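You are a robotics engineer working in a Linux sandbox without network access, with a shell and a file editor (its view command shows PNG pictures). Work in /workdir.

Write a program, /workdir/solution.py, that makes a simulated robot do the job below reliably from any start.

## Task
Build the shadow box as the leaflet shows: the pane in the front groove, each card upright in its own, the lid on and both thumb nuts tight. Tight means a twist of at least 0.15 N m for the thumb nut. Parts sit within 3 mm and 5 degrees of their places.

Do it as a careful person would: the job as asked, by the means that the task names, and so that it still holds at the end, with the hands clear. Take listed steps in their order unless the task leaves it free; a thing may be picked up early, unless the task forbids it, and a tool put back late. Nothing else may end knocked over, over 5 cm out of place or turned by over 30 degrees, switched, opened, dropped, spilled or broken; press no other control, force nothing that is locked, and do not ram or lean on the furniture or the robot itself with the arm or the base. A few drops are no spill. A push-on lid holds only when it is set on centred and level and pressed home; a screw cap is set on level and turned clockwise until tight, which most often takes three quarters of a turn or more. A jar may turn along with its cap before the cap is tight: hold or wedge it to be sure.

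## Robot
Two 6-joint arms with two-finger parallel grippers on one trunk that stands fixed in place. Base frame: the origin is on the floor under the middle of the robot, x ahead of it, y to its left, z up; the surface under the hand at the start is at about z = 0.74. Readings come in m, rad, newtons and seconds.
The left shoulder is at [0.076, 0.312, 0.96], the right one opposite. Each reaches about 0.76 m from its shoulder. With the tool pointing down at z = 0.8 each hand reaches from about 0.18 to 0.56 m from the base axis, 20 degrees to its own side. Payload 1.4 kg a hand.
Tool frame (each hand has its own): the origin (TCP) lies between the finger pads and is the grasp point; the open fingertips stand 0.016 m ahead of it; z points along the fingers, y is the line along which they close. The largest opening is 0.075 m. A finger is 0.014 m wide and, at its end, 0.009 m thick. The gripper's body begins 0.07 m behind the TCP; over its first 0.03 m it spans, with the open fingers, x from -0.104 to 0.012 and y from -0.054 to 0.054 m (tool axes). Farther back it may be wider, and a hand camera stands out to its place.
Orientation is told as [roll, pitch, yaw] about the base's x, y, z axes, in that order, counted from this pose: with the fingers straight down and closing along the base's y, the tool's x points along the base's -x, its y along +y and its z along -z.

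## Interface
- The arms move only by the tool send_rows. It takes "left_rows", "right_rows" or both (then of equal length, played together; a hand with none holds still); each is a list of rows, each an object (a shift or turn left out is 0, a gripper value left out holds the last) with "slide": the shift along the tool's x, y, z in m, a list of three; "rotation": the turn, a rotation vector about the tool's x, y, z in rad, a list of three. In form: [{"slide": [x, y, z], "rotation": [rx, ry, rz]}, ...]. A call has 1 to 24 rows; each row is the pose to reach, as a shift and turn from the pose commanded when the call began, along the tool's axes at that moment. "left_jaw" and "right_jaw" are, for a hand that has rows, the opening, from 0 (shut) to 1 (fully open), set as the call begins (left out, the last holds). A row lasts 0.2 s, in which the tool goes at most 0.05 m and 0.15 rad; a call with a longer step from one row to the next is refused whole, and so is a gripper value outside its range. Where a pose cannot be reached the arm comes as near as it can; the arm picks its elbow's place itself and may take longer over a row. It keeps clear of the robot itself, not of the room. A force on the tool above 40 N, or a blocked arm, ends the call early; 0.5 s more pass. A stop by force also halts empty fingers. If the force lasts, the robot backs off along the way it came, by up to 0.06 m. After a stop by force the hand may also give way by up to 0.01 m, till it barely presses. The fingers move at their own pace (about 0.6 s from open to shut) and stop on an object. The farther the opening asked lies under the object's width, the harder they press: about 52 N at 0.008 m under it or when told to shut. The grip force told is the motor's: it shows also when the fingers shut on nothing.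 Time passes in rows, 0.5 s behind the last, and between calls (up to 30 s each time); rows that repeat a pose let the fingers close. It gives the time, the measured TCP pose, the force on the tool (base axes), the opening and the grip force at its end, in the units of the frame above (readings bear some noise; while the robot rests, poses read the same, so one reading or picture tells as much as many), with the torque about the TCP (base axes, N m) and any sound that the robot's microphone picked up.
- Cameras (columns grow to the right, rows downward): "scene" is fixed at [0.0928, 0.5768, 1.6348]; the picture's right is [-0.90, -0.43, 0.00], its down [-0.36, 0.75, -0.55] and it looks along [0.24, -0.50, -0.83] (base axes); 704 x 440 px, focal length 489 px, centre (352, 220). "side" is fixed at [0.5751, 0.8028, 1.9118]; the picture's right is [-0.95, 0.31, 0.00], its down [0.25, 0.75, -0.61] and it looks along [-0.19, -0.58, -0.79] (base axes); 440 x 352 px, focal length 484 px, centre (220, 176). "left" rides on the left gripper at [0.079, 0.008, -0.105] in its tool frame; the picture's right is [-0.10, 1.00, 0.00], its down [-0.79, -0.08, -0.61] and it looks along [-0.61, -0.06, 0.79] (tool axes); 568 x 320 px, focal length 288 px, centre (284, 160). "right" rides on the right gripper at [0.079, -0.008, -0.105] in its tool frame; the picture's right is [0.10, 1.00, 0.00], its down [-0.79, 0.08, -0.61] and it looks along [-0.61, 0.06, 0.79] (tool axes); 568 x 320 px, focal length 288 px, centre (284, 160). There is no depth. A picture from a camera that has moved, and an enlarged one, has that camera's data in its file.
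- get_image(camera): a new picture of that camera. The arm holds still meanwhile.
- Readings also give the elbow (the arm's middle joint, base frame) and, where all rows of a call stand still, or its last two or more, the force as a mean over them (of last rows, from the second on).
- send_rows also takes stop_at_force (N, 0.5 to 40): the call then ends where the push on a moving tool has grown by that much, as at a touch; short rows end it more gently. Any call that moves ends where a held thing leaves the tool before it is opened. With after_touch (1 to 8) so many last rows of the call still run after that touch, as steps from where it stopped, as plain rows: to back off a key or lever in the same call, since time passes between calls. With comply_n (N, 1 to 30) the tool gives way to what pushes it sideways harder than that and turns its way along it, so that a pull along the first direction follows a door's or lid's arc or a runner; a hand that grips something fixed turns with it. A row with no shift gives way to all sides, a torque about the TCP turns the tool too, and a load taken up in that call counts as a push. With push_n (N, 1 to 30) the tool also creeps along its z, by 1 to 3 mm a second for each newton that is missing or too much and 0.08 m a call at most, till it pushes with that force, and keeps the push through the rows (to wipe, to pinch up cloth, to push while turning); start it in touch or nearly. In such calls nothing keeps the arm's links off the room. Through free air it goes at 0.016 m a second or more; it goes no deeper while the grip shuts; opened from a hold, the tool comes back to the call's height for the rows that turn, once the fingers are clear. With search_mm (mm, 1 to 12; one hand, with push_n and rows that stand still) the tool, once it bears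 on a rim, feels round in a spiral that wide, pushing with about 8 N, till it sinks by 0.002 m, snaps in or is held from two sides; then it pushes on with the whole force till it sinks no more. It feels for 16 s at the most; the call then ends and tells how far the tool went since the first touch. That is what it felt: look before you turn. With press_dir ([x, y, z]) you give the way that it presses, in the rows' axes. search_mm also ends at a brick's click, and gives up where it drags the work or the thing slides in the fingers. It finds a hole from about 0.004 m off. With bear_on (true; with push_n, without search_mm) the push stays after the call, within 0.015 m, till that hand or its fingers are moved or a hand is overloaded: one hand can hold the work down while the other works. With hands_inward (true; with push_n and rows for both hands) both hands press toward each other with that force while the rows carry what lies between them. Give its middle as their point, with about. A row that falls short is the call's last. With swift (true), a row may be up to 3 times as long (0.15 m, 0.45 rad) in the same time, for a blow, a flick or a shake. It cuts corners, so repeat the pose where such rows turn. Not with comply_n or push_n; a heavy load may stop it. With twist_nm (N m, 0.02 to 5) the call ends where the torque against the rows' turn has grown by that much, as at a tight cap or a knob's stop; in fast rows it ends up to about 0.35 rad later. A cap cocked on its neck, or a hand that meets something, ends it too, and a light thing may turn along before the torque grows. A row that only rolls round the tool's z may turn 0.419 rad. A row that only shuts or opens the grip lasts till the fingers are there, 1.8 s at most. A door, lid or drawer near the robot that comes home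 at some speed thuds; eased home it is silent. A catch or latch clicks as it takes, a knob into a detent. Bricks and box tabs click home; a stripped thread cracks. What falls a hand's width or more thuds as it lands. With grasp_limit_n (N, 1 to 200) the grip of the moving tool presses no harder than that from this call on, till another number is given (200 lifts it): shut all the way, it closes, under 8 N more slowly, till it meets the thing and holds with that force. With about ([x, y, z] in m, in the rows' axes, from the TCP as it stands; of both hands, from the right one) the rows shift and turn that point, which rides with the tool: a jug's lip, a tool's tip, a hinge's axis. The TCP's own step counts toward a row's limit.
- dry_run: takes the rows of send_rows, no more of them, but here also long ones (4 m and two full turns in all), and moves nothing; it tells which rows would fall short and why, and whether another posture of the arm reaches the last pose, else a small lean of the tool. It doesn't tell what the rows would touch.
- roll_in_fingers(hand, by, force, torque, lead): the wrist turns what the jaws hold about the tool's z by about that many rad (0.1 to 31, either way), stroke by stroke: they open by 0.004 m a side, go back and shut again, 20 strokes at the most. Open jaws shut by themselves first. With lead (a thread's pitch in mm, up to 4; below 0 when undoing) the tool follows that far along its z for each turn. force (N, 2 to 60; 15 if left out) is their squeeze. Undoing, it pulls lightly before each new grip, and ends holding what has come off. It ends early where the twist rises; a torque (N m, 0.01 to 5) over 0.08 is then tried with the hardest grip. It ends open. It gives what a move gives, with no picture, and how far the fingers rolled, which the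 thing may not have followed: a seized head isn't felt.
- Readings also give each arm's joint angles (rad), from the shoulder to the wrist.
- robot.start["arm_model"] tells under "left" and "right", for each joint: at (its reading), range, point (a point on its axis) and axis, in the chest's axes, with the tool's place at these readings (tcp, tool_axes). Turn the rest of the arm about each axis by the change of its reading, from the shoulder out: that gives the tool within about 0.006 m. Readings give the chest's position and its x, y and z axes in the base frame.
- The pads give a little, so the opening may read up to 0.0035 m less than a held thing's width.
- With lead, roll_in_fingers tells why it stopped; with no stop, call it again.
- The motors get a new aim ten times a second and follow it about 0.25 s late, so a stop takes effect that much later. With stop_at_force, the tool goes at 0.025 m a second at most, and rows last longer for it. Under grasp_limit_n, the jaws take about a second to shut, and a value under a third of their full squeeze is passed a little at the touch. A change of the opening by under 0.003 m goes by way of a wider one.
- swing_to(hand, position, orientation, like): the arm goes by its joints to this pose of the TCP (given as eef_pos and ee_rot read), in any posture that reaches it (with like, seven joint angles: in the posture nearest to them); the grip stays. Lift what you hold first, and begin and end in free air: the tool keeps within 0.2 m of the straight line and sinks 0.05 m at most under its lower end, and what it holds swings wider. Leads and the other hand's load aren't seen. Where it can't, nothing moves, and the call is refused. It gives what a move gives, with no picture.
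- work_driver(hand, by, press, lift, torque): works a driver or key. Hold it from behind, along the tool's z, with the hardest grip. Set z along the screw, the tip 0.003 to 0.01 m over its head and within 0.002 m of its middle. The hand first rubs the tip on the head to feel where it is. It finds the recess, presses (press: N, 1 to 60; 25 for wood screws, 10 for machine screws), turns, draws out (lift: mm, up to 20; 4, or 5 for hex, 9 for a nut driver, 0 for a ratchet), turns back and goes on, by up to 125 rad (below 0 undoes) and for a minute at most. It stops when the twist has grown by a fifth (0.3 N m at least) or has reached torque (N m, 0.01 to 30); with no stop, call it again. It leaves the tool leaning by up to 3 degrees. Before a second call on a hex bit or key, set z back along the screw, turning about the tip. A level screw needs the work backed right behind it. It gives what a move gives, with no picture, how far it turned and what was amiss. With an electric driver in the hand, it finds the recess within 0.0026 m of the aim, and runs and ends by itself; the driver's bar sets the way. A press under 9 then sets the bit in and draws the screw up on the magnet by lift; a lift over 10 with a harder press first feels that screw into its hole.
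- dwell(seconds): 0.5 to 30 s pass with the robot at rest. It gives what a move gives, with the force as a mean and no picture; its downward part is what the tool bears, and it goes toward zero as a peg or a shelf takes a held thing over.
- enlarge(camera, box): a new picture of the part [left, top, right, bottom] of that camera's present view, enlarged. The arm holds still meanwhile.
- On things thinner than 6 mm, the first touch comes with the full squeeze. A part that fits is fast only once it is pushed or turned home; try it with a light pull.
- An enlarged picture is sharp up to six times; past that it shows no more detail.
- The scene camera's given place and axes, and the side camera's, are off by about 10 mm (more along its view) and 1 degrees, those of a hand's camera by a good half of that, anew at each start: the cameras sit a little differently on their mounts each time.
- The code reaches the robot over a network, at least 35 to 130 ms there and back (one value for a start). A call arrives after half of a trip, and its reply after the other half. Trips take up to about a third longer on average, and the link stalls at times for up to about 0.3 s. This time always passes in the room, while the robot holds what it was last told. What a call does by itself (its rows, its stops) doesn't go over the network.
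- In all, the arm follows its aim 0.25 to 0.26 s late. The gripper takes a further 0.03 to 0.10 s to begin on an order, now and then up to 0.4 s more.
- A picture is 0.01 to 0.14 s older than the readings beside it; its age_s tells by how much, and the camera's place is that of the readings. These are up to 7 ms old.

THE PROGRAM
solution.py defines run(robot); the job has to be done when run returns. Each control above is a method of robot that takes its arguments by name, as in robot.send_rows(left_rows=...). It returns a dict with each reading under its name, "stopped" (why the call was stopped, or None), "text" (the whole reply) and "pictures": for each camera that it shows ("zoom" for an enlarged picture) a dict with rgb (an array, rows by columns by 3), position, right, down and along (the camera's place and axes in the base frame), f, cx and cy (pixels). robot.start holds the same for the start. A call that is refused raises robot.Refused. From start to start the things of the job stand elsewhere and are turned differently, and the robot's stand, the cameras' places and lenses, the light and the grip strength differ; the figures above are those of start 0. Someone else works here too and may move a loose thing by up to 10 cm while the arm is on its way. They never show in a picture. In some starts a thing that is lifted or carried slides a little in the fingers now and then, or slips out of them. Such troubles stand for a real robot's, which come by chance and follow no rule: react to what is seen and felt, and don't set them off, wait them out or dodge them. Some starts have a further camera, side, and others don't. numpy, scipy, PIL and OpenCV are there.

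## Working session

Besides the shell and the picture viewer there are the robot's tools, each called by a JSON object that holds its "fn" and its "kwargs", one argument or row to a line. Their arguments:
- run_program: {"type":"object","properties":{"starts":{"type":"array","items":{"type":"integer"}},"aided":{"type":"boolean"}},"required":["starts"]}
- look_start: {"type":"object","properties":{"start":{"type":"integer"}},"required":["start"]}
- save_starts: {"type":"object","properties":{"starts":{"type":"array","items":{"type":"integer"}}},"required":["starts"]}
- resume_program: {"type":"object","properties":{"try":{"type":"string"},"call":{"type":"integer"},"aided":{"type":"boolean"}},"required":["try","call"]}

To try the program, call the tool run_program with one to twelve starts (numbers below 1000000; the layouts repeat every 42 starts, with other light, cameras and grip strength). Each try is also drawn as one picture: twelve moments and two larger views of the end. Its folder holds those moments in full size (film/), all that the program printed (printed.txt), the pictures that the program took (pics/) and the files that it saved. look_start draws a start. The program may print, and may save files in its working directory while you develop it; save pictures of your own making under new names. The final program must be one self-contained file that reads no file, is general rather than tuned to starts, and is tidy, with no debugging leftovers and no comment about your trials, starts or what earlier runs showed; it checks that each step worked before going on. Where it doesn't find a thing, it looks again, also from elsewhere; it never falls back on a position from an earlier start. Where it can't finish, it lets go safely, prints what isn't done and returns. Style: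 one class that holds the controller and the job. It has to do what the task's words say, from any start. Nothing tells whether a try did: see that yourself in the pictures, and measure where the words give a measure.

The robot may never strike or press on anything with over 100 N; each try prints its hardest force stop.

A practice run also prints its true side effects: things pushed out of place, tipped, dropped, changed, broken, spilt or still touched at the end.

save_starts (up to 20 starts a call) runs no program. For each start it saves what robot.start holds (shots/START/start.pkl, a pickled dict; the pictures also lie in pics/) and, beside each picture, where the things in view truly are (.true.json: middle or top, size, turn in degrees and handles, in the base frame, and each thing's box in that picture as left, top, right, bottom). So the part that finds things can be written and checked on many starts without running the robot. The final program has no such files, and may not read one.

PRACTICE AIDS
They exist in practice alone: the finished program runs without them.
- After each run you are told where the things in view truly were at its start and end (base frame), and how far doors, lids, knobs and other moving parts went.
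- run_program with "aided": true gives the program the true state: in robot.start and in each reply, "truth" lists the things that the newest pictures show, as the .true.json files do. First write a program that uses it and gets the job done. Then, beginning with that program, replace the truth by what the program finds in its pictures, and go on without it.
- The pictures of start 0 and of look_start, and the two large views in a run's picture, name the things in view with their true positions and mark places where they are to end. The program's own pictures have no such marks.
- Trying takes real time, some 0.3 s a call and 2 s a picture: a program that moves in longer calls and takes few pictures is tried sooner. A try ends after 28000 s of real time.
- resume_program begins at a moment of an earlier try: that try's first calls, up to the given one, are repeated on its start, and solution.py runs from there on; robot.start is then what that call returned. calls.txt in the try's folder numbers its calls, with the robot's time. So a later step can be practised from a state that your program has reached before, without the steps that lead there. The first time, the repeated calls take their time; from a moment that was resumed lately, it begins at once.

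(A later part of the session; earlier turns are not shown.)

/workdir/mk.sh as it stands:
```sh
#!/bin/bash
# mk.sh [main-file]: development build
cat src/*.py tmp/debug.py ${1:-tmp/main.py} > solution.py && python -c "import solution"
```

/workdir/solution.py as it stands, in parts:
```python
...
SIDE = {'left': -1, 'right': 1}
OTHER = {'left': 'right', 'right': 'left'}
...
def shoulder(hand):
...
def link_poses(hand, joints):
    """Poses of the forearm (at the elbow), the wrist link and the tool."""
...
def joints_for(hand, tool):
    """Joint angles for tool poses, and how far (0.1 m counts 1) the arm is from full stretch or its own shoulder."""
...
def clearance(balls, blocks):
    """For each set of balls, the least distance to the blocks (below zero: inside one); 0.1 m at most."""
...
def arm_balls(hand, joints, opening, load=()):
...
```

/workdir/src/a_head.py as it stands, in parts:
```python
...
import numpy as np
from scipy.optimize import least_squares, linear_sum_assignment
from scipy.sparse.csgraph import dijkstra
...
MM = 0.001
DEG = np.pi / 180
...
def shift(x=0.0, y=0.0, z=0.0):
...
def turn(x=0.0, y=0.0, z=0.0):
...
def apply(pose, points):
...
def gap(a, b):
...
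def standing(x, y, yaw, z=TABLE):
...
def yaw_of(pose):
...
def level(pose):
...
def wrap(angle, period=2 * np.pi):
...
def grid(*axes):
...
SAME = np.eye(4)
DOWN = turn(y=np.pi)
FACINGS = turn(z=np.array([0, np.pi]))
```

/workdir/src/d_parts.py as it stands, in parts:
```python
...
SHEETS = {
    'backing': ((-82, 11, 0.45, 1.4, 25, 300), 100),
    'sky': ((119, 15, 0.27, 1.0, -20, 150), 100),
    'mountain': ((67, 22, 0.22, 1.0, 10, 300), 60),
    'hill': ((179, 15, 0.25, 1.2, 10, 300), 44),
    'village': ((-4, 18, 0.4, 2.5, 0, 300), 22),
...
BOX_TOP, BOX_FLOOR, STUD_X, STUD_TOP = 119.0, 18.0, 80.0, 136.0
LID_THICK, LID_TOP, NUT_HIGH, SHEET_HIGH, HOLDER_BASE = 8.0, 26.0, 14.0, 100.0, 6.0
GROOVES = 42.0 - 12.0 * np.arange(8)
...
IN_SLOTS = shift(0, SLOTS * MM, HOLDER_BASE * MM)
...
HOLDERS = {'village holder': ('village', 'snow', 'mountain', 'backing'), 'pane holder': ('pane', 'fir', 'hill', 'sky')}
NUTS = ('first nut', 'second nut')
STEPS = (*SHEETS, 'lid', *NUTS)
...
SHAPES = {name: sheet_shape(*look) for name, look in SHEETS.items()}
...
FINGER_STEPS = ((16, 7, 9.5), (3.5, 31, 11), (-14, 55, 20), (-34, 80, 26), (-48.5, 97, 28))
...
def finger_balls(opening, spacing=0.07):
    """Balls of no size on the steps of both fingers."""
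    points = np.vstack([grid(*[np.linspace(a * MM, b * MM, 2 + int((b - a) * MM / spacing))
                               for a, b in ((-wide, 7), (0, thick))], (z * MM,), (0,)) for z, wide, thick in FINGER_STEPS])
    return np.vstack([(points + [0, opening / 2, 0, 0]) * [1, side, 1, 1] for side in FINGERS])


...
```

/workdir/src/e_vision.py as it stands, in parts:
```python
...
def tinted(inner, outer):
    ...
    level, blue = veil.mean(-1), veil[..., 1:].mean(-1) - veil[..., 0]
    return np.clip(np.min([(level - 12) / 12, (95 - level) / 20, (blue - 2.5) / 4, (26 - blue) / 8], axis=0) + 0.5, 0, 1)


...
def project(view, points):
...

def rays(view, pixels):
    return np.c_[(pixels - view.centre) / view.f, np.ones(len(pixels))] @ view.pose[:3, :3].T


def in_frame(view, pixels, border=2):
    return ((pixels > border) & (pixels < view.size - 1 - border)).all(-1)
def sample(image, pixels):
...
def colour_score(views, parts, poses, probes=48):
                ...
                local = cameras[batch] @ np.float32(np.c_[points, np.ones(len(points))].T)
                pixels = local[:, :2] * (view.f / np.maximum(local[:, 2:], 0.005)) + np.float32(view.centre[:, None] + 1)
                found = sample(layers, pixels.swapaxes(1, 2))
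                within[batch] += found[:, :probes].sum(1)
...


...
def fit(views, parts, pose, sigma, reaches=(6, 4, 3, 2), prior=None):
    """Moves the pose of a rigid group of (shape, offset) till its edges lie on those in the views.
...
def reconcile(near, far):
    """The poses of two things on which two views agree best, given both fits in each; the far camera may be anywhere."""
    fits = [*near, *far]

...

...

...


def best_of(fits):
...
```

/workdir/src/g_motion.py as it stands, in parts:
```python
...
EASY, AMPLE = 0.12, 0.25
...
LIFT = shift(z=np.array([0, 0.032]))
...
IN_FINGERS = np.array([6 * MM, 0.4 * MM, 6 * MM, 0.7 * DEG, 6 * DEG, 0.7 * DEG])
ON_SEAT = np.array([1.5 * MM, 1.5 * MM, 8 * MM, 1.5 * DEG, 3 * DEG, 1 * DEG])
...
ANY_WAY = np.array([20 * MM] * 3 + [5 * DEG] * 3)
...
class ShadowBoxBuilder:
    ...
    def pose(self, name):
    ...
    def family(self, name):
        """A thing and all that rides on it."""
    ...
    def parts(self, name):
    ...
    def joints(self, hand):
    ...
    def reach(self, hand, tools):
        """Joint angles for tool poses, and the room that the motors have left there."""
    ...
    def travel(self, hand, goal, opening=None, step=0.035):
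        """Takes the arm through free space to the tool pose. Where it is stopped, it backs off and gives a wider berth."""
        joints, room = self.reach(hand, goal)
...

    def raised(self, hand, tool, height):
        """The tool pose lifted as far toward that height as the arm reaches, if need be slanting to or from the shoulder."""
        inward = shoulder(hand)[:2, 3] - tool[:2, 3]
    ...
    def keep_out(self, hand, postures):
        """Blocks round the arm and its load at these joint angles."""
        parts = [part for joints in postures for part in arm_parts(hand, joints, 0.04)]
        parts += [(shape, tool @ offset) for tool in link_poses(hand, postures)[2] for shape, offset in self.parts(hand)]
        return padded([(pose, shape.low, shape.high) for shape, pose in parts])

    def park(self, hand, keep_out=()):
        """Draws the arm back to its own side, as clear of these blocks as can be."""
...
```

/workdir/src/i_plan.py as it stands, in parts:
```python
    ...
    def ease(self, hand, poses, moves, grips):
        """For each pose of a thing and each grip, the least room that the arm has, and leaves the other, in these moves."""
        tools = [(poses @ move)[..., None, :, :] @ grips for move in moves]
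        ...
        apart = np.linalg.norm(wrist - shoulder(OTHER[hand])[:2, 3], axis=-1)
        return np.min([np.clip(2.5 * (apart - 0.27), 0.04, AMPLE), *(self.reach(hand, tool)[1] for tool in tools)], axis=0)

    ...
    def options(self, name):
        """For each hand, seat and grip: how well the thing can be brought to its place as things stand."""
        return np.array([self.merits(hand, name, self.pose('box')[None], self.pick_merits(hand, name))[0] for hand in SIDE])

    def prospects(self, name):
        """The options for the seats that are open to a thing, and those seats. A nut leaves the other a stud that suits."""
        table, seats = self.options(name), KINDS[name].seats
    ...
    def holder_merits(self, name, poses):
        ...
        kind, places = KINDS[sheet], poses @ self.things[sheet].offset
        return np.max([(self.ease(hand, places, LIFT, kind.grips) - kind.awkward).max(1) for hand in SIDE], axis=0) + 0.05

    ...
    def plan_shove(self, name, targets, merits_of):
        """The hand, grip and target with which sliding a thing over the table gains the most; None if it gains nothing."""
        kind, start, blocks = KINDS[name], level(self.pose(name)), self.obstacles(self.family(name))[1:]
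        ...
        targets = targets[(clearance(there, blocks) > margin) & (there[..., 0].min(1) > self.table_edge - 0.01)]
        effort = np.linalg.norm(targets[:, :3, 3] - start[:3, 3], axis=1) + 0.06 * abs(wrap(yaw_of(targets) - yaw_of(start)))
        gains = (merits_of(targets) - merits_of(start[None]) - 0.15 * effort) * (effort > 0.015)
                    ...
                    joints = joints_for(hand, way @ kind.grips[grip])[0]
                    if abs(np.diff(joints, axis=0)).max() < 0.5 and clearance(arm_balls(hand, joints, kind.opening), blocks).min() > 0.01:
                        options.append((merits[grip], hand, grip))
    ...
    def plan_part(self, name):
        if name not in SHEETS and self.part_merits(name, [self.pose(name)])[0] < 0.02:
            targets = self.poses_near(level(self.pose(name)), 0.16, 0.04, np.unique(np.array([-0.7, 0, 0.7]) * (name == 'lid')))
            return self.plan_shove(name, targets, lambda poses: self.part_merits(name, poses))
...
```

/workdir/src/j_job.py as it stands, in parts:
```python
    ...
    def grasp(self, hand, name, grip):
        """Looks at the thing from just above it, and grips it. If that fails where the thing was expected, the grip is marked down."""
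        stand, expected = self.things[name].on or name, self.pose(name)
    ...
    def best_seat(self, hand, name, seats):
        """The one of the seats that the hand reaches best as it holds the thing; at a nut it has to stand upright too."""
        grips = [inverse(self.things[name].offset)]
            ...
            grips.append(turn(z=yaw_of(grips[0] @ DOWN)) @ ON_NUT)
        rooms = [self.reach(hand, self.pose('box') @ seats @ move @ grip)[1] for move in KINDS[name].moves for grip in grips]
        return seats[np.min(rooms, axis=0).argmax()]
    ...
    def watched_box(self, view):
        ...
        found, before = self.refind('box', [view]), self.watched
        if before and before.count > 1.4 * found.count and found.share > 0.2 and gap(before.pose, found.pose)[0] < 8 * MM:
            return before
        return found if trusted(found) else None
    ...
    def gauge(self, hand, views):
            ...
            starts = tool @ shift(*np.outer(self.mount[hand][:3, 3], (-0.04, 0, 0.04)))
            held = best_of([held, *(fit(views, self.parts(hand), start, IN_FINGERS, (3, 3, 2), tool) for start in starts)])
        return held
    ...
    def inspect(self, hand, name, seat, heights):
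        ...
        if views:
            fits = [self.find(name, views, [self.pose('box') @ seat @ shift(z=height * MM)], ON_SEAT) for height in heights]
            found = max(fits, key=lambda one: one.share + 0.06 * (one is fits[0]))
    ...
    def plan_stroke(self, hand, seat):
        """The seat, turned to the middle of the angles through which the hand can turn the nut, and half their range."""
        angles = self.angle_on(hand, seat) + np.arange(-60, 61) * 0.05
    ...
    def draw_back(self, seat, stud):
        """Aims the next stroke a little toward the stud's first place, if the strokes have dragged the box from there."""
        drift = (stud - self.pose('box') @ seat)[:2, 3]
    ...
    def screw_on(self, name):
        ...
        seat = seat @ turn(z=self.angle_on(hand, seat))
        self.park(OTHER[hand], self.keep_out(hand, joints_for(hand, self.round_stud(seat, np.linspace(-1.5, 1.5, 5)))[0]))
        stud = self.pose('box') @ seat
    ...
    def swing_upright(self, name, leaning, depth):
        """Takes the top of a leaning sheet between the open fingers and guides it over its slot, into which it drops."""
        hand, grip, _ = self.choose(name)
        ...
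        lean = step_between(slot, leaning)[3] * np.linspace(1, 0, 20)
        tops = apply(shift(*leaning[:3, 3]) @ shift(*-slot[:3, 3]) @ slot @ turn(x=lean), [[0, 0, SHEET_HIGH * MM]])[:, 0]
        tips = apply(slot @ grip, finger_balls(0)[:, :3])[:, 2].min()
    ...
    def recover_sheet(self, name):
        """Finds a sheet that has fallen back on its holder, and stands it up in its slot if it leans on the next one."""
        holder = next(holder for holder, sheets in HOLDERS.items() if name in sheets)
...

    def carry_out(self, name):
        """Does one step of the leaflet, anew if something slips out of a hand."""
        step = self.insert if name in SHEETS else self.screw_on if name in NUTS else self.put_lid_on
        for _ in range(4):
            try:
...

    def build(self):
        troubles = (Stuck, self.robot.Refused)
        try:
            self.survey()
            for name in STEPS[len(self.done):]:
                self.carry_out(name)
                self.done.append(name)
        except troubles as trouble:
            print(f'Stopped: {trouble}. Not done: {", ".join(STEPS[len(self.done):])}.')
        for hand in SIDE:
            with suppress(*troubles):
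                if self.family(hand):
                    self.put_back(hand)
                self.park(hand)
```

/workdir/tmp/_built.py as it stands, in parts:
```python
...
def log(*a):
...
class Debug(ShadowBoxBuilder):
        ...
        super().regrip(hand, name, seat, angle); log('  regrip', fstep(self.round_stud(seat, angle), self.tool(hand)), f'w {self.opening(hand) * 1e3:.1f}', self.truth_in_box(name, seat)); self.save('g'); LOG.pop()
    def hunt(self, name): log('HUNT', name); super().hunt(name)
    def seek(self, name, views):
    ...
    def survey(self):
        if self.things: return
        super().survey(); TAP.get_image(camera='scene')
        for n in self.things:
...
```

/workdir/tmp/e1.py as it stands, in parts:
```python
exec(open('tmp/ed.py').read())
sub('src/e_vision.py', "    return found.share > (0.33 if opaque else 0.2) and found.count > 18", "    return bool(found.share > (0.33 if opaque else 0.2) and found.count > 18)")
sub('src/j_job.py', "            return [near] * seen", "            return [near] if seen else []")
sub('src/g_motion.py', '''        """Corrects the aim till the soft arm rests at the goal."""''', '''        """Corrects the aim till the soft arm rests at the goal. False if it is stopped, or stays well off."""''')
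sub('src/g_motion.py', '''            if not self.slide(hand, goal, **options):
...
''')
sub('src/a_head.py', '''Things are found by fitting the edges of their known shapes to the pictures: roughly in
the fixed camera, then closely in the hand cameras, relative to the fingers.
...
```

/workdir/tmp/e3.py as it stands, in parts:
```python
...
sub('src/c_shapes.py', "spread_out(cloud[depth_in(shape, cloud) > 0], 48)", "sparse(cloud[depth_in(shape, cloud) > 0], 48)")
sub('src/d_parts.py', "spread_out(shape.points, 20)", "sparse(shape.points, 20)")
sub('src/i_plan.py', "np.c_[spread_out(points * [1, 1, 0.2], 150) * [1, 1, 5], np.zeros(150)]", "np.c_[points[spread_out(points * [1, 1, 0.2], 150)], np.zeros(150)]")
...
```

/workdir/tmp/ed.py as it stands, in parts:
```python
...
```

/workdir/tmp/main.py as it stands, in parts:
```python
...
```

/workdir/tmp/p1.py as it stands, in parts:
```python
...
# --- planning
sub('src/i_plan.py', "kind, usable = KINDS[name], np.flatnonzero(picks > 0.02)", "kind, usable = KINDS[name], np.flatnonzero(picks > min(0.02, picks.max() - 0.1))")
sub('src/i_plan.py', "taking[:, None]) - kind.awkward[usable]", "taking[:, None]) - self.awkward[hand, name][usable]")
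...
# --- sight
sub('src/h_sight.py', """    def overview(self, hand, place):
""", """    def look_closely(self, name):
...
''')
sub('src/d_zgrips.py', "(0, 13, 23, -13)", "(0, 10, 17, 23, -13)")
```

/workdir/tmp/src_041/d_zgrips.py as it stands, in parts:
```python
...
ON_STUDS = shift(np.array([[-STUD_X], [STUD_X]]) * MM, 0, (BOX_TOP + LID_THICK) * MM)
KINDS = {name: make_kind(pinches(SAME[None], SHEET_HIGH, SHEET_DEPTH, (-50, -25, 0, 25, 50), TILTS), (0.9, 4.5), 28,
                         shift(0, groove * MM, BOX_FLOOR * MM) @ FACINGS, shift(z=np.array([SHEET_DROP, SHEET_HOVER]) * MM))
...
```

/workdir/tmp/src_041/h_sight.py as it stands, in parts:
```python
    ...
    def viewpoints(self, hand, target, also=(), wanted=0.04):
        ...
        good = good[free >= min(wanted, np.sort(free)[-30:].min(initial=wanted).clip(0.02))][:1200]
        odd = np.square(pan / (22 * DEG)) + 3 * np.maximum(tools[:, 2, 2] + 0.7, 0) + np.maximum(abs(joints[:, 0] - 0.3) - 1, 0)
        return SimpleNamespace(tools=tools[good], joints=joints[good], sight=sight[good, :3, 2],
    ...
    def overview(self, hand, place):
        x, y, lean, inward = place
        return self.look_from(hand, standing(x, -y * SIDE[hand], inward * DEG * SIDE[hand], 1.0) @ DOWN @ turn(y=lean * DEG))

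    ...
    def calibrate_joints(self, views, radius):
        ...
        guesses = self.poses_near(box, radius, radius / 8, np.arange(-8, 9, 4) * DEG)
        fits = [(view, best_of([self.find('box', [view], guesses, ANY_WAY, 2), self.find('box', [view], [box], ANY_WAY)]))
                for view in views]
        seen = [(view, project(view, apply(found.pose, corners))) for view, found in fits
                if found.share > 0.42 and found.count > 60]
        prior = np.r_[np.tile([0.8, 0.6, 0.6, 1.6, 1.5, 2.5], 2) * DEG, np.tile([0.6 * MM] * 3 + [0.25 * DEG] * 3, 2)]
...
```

```bash
cd /workdir && cp -r src tmp/src_046 && cat > tmp/e2.py <<'E'
exec(open('tmp/ed.py').read())
sub('src/a_head.py', "from scipy.optimize import least_squares, linear_sum_assignment", "from scipy.optimize import least_squares")
sub('src/e_vision.py', '''def rays(view, pixels):
    return np.c_[(pixels - view.centre) / view.f, np.ones(len(pixels))] @ view.pose[:3, :3].T


''', '')
sub('src/d_parts.py', '''    points = np.vstack([grid(*[np.linspace(a * MM, b * MM, 2 + int((b - a) * MM / spacing))
                               for a, b in ((-wide, 7), (0, thick))], (z * MM,), (0,)) for z, wide, thick in FINGER_STEPS])
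''', '''    def span(low, high):
        return np.linspace(low * MM, high * MM, 2 + int((high - low) * MM / spacing))

    points = np.vstack([grid(span(-wide, 7), span(0, thick), (z * MM,), (0,)) for z, wide, thick in FINGER_STEPS])
''')
s=open('src/d_zgrips.py').read()
i=s.index("KINDS = {name: make_kind(pinches(SAME[None]")
s=s[:i]+'''SHEET_GRIPS = pinches(SAME[None], SHEET_HIGH, SHEET_DEPTH, (-50, -25, 0, 25, 50), TILTS)
HOLDER_GRIPS = pinches(IN_SLOTS[:3], SHEET_HIGH, 20, (-30, 0, 30), TILTS)
BOX_GRIPS = clear_of(SHAPES['box'], pinches(BOX_WALLS, BOX_TOP, 25, (-35, 0, 35), TILTS), 50)
LID_GRIPS = pinches(turn(z=np.pi / 2)[None], LID_TOP, 16, (0,), TILTS)
NUT_GRIPS = pinches(ROLLS[:len(ROLLS) // 2], NUT_HIGH, 10.5, (0,), NUT_TILTS)
SHEET_MOVES = shift(z=np.array([SHEET_DROP, SHEET_HOVER]) * MM)
NUT_MOVES = np.array([turn(z=-0.6), turn(z=0.6), shift(z=0.03)])
KINDS = {
    **{name: make_kind(SHEET_GRIPS, (0.9, 4.5), 28, shift(0, groove * MM, BOX_FLOOR * MM) @ FACINGS, SHEET_MOVES)
       for name, groove in zip(SHEETS, GROOVES)},
    **dict.fromkeys(NUTS, make_kind(NUT_GRIPS, (21, 28), 44, (ON_STUDS @ ROLLS).reshape(-1, 4, 4), NUT_MOVES)),
    **dict.fromkeys(HOLDERS, make_kind(HOLDER_GRIPS, (0.9, 4.5), 28)),
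    'box': make_kind(BOX_GRIPS, (3, 27), 50),
    'lid': make_kind(LID_GRIPS, (12, 18), 44, shift(z=BOX_TOP * MM) @ FACINGS, shift(z=np.array([0, 0.035]))),
}
'''
open('src/d_zgrips.py','w').write(s)
sub('src/e_vision.py', "    return np.clip(np.min([(level - 12) / 12, (95 - level) / 20, (blue - 2.5) / 4, (26 - blue) / 8], axis=0) + 0.5, 0, 1)",
 "    room = [(level - 12) / 12, (95 - level) / 20, (blue - 2.5) / 4, (26 - blue) / 8]\n    return np.clip(np.min(room, axis=0) + 0.5, 0, 1)")
sub('src/e_vision.py', '''                pixels = local[:, :2] * (view.f / np.maximum(local[:, 2:], 0.005)) + np.float32(view.centre[:, None] + 1)
                found = sample(layers, pixels.swapaxes(1, 2))''', '''                pixels = local[:, :2] * (view.f / np.maximum(local[:, 2:], 0.005))
                found = sample(layers, pixels.swapaxes(1, 2) + np.float32(view.centre + 1))''')
sub('src/e_vision.py', "The poses of two things on which two views agree best, given both fits in each; the far camera may be anywhere.", "The poses of two things that best suit their fits in two views; the far camera may be anywhere.")
sub('src/g_motion.py', "Takes the arm through free space to the tool pose. Where it is stopped, it backs off and gives a wider berth.", "Takes the arm through free space to the tool pose. If it is stopped, it backs off and goes a wider way.")
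sub('src/g_motion.py', "The tool pose lifted as far toward that height as the arm reaches, if need be slanting to or from the shoulder.", "The tool pose lifted as far toward that height as the arm reaches, if need be on a slant.")
sub('src/g_motion.py', '''        parts += [(shape, tool @ offset) for tool in link_poses(hand, postures)[2] for shape, offset in self.parts(hand)]
''', '''        parts += [(shape, tool @ at) for tool in link_poses(hand, postures)[2] for shape, at in self.parts(hand)]
''')
sub('src/h_sight.py', "        odd = np.square(pan / (22 * DEG)) + 3 * np.maximum(tools[:, 2, 2] + 0.7, 0) + np.maximum(abs(joints[:, 0] - 0.3) - 1, 0)",
 "        odd = (np.square(pan / (22 * DEG)) + 3 * np.maximum(tools[:, 2, 2] + 0.7, 0)\n               + np.maximum(abs(joints[:, 0] - 0.3) - 1, 0))")
sub('src/h_sight.py', "        return self.look_from(hand, standing(x, -y * SIDE[hand], inward * DEG * SIDE[hand], 1.0) @ DOWN @ turn(y=lean * DEG))",
 "        above = standing(x, -y * SIDE[hand], inward * DEG * SIDE[hand], 1.0)\n        return self.look_from(hand, above @ DOWN @ turn(y=lean * DEG))")
sub('src/h_sight.py', '''        fits = [(view, best_of([self.find('box', [view], guesses, ANY_WAY, 2), self.find('box', [view], [box], ANY_WAY)]))
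                for view in views]
        seen = [(view, project(view, apply(found.pose, corners))) for view, found in fits
''', '''        fits = [best_of(self.find('box', [view], starts, ANY_WAY, 2) for starts in (guesses, [box])) for view in views]
        seen = [(view, project(view, apply(found.pose, corners))) for view, found in zip(views, fits)
''')
sub('src/i_plan.py', "For each pose of a thing and each grip, the least room that the arm has, and leaves the other, in these moves.", "For each pose of a thing and each grip, the least room that the arm has and leaves in these moves.")
sub('src/i_plan.py', "        return np.min([np.clip(2.5 * (apart - 0.27), 0.04, AMPLE), *(self.reach(hand, tool)[1] for tool in tools)], axis=0)",
 "        rooms = [self.reach(hand, tool)[1] for tool in tools]\n        return np.min([*rooms, np.clip(2.5 * (apart - 0.27), 0.04, AMPLE)], axis=0)")
sub('src/i_plan.py', "        return np.array([self.merits(hand, name, self.pose('box')[None], self.pick_merits(hand, name))[0] for hand in SIDE])",
 "        boxes = self.pose('box')[None]\n        return np.array([self.merits(hand, name, boxes, self.pick_merits(hand, name))[0] for hand in SIDE])")
sub('src/i_plan.py', "The options for the seats that are open to a thing, and those seats. A nut leaves the other a stud that suits.", "The options for the seats open to a thing, and those seats. A nut leaves the other a stud that suits.")
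sub('src/i_plan.py', "        return np.max([(self.ease(hand, places, LIFT, kind.grips) - kind.awkward).max(1) for hand in SIDE], axis=0) + 0.05",
 "        return np.max([self.ease(hand, places, LIFT, kind.grips) - kind.awkward for hand in SIDE], axis=(0, 2)) + 0.05")
sub('src/i_plan.py', "The hand, grip and target with which sliding a thing over the table gains the most; None if it gains nothing.", "The hand, grip and target with which moving a thing on the table gains most; None if it gains nothing.")
sub('src/i_plan.py', "        effort = np.linalg.norm(targets[:, :3, 3] - start[:3, 3], axis=1) + 0.06 * abs(wrap(yaw_of(targets) - yaw_of(start)))",
 "        turns = abs(wrap(yaw_of(targets) - yaw_of(start)))\n        effort = np.linalg.norm(targets[:, :3, 3] - start[:3, 3], axis=1) + 0.06 * turns")
sub('src/i_plan.py', "                    if abs(np.diff(joints, axis=0)).max() < 0.5 and clearance(arm_balls(hand, joints, kind.opening), blocks).min() > 0.01:",
 "                    smooth = abs(np.diff(joints, axis=0)).max() < 0.5\n                    if smooth and clearance(arm_balls(hand, joints, kind.opening), blocks).min() > 0.01:")
sub('src/i_plan.py', "            targets = self.poses_near(level(self.pose(name)), 0.16, 0.04, np.unique(np.array([-0.7, 0, 0.7]) * (name == 'lid')))",
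 "            targets = self.poses_near(level(self.pose(name)), 0.16, 0.04, (0,) if name in NUTS else (-0.7, 0, 0.7))")
sub('src/j_job.py', "Looks at the thing from just above it, and grips it. If that fails where the thing was expected, the grip is marked down.", "Looks at the thing from just above and grips it. A grip that fails at the expected place is marked down.")
sub('src/j_job.py', "The one of the seats that the hand reaches best as it holds the thing; at a nut it has to stand upright too.", "The seat that the hand reaches best as it holds the thing; at a nut it has to stand upright too.")
sub('src/j_job.py', "        rooms = [self.reach(hand, self.pose('box') @ seats @ move @ grip)[1] for move in KINDS[name].moves for grip in grips]",
 "        places = self.pose('box') @ seats\n        rooms = [self.reach(hand, places @ move @ grip)[1] for move in KINDS[name].moves for grip in grips]")
sub('src/j_job.py', '''        if before and before.count > 1.4 * found.count and found.share > 0.2 and gap(before.pose, found.pose)[0] < 8 * MM:
''', '''        unmoved = before and found.share > 0.2 and gap(before.pose, found.pose)[0] < 8 * MM
        if unmoved and before.count > 1.4 * found.count:
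''')
sub('src/j_job.py', "            held = best_of([held, *(fit(views, self.parts(hand), start, IN_FINGERS, (3, 3, 2), tool) for start in starts)])",
 "            others = [fit(views, self.parts(hand), start, IN_FINGERS, (3, 3, 2), tool) for start in starts]\n            held = best_of([held, *others])")
sub('src/j_job.py', "            fits = [self.find(name, views, [self.pose('box') @ seat @ shift(z=height * MM)], ON_SEAT) for height in heights]",
 "            guesses = self.pose('box') @ seat @ shift(z=np.array(heights) * MM)\n            fits = [self.find(name, views, [guess], ON_SEAT) for guess in guesses]")
sub('src/j_job.py', "The seat, turned to the middle of the angles through which the hand can turn the nut, and half their range.", "The seat, turned to the middle of the hand's range of angles on the nut, and half that range.")
sub('src/j_job.py', "Aims the next stroke a little toward the stud's first place, if the strokes have dragged the box from there.", "Aims the next stroke a little toward the stud's first place, if the box has been dragged from there.")
sub('src/j_job.py', "        self.park(OTHER[hand], self.keep_out(hand, joints_for(hand, self.round_stud(seat, np.linspace(-1.5, 1.5, 5)))[0]))",
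 "        sweep = joints_for(hand, self.round_stud(seat, np.linspace(-1.5, 1.5, 5)))[0]\n        self.park(OTHER[hand], self.keep_out(hand, sweep))")
sub('src/j_job.py', "Takes the top of a leaning sheet between the open fingers and guides it over its slot, into which it drops.", "Guides the top of a leaning sheet, between the open fingers, over its slot, into which it then drops.")
sub('src/j_job.py', "        tops = apply(shift(*leaning[:3, 3]) @ shift(*-slot[:3, 3]) @ slot @ turn(x=lean), [[0, 0, SHEET_HIGH * MM]])[:, 0]",
 "        foot = shift(*(leaning - slot)[:3, 3]) @ slot\n        tops = apply(foot @ turn(x=lean), [[0, 0, SHEET_HIGH * MM]])[:, 0]")
sub('src/j_job.py', "Finds a sheet that has fallen back on its holder, and stands it up in its slot if it leans on the next one.", "Finds a sheet that has fallen back on its holder, and stands it up in its slot if it leans.")
s=open('src/j_job.py').read()
i=s.index("    def build(self):")
s=s[:i]+'''    def build(self):
        """Does the job as far as it can be done, whatever the trouble, and leaves both hands empty and clear."""
        try:
            self.survey()
            for name in STEPS:
                self.carry_out(name)
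                self.done.append(name)
        except Exception as trouble:
            print(f'Stopped: {trouble}. Not done: {", ".join(STEPS[len(self.done):])}.')
        for hand in sorted(SIDE, key=lambda one: bool(self.family(one))):
            with suppress(Stuck):
                if self.family(hand):
                    self.put_back(hand)
            self.park(hand)
'''
open('src/j_job.py','w').write(s)
E
python tmp/e2.py; printf '\n\ndef run(robot):\n    ShadowBoxBuilder(robot).build()\n' > tmp/z_run.py; cat > final.sh <<'E'
#!/bin/bash
cat src/*.py tmp/z_run.py > solution.py && python -c "import solution"
E
chmod +x final.sh; ./final.sh; awk 'length>120 {print FILENAME":"FNR": "$0}' src/*.py; python - <<'E'
import sys,importlib.util,numpy as np,glob
open('/workdir/tmp/old.py','w').write(''.join(open(f).read() for f in sorted(glob.glob('/workdir/tmp/src_046/*.py'))))
sys.path.insert(0,'/workdir/tmp'); sys.path.insert(0,'/workdir')
import old, solution as new
for k in old.KINDS:
    a,b=vars(old.KINDS[k]),vars(new.KINDS[k])
    assert all((a[x] is None and b[x] is None) or np.allclose(a[x],b[x]) for x in a),k
print(np.allclose(old.finger_balls(0.01,0.004),new.finger_balls(0.01,0.004)), list(new.KINDS))
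E
```

```text
True ['backing', 'sky', 'mountain', 'hill', 'village', 'fir', 'snow', 'pane', 'first nut', 'second nut', 'village holder', 'pane holder', 'box', 'lid']
```

```bash
cd /workdir && cat > tmp/e3.py <<'E'
exec(open('tmp/ed.py').read())
sub('tmp/debug.py', "    def hunt(self, name): log('HUNT', name)", """    def carry_out(self, name):
        try: return super().carry_out(name)
        except Exception: log('EXC', traceback.format_exc()); raise
    def hunt(self, name): log('HUNT', name)""")
sub('tmp/debug.py', "        super().survey(); TAP.get_image(camera='scene')", """        try: super().survey()
        except Exception: log('EXC', traceback.format_exc()); raise
        TAP.get_image(camera='scene')""")
E
python tmp/e3.py; ./mk.sh; df -h /workdir | tail -1
```

```text
/dev/vda        252G  5.8G   76G   8% /
```

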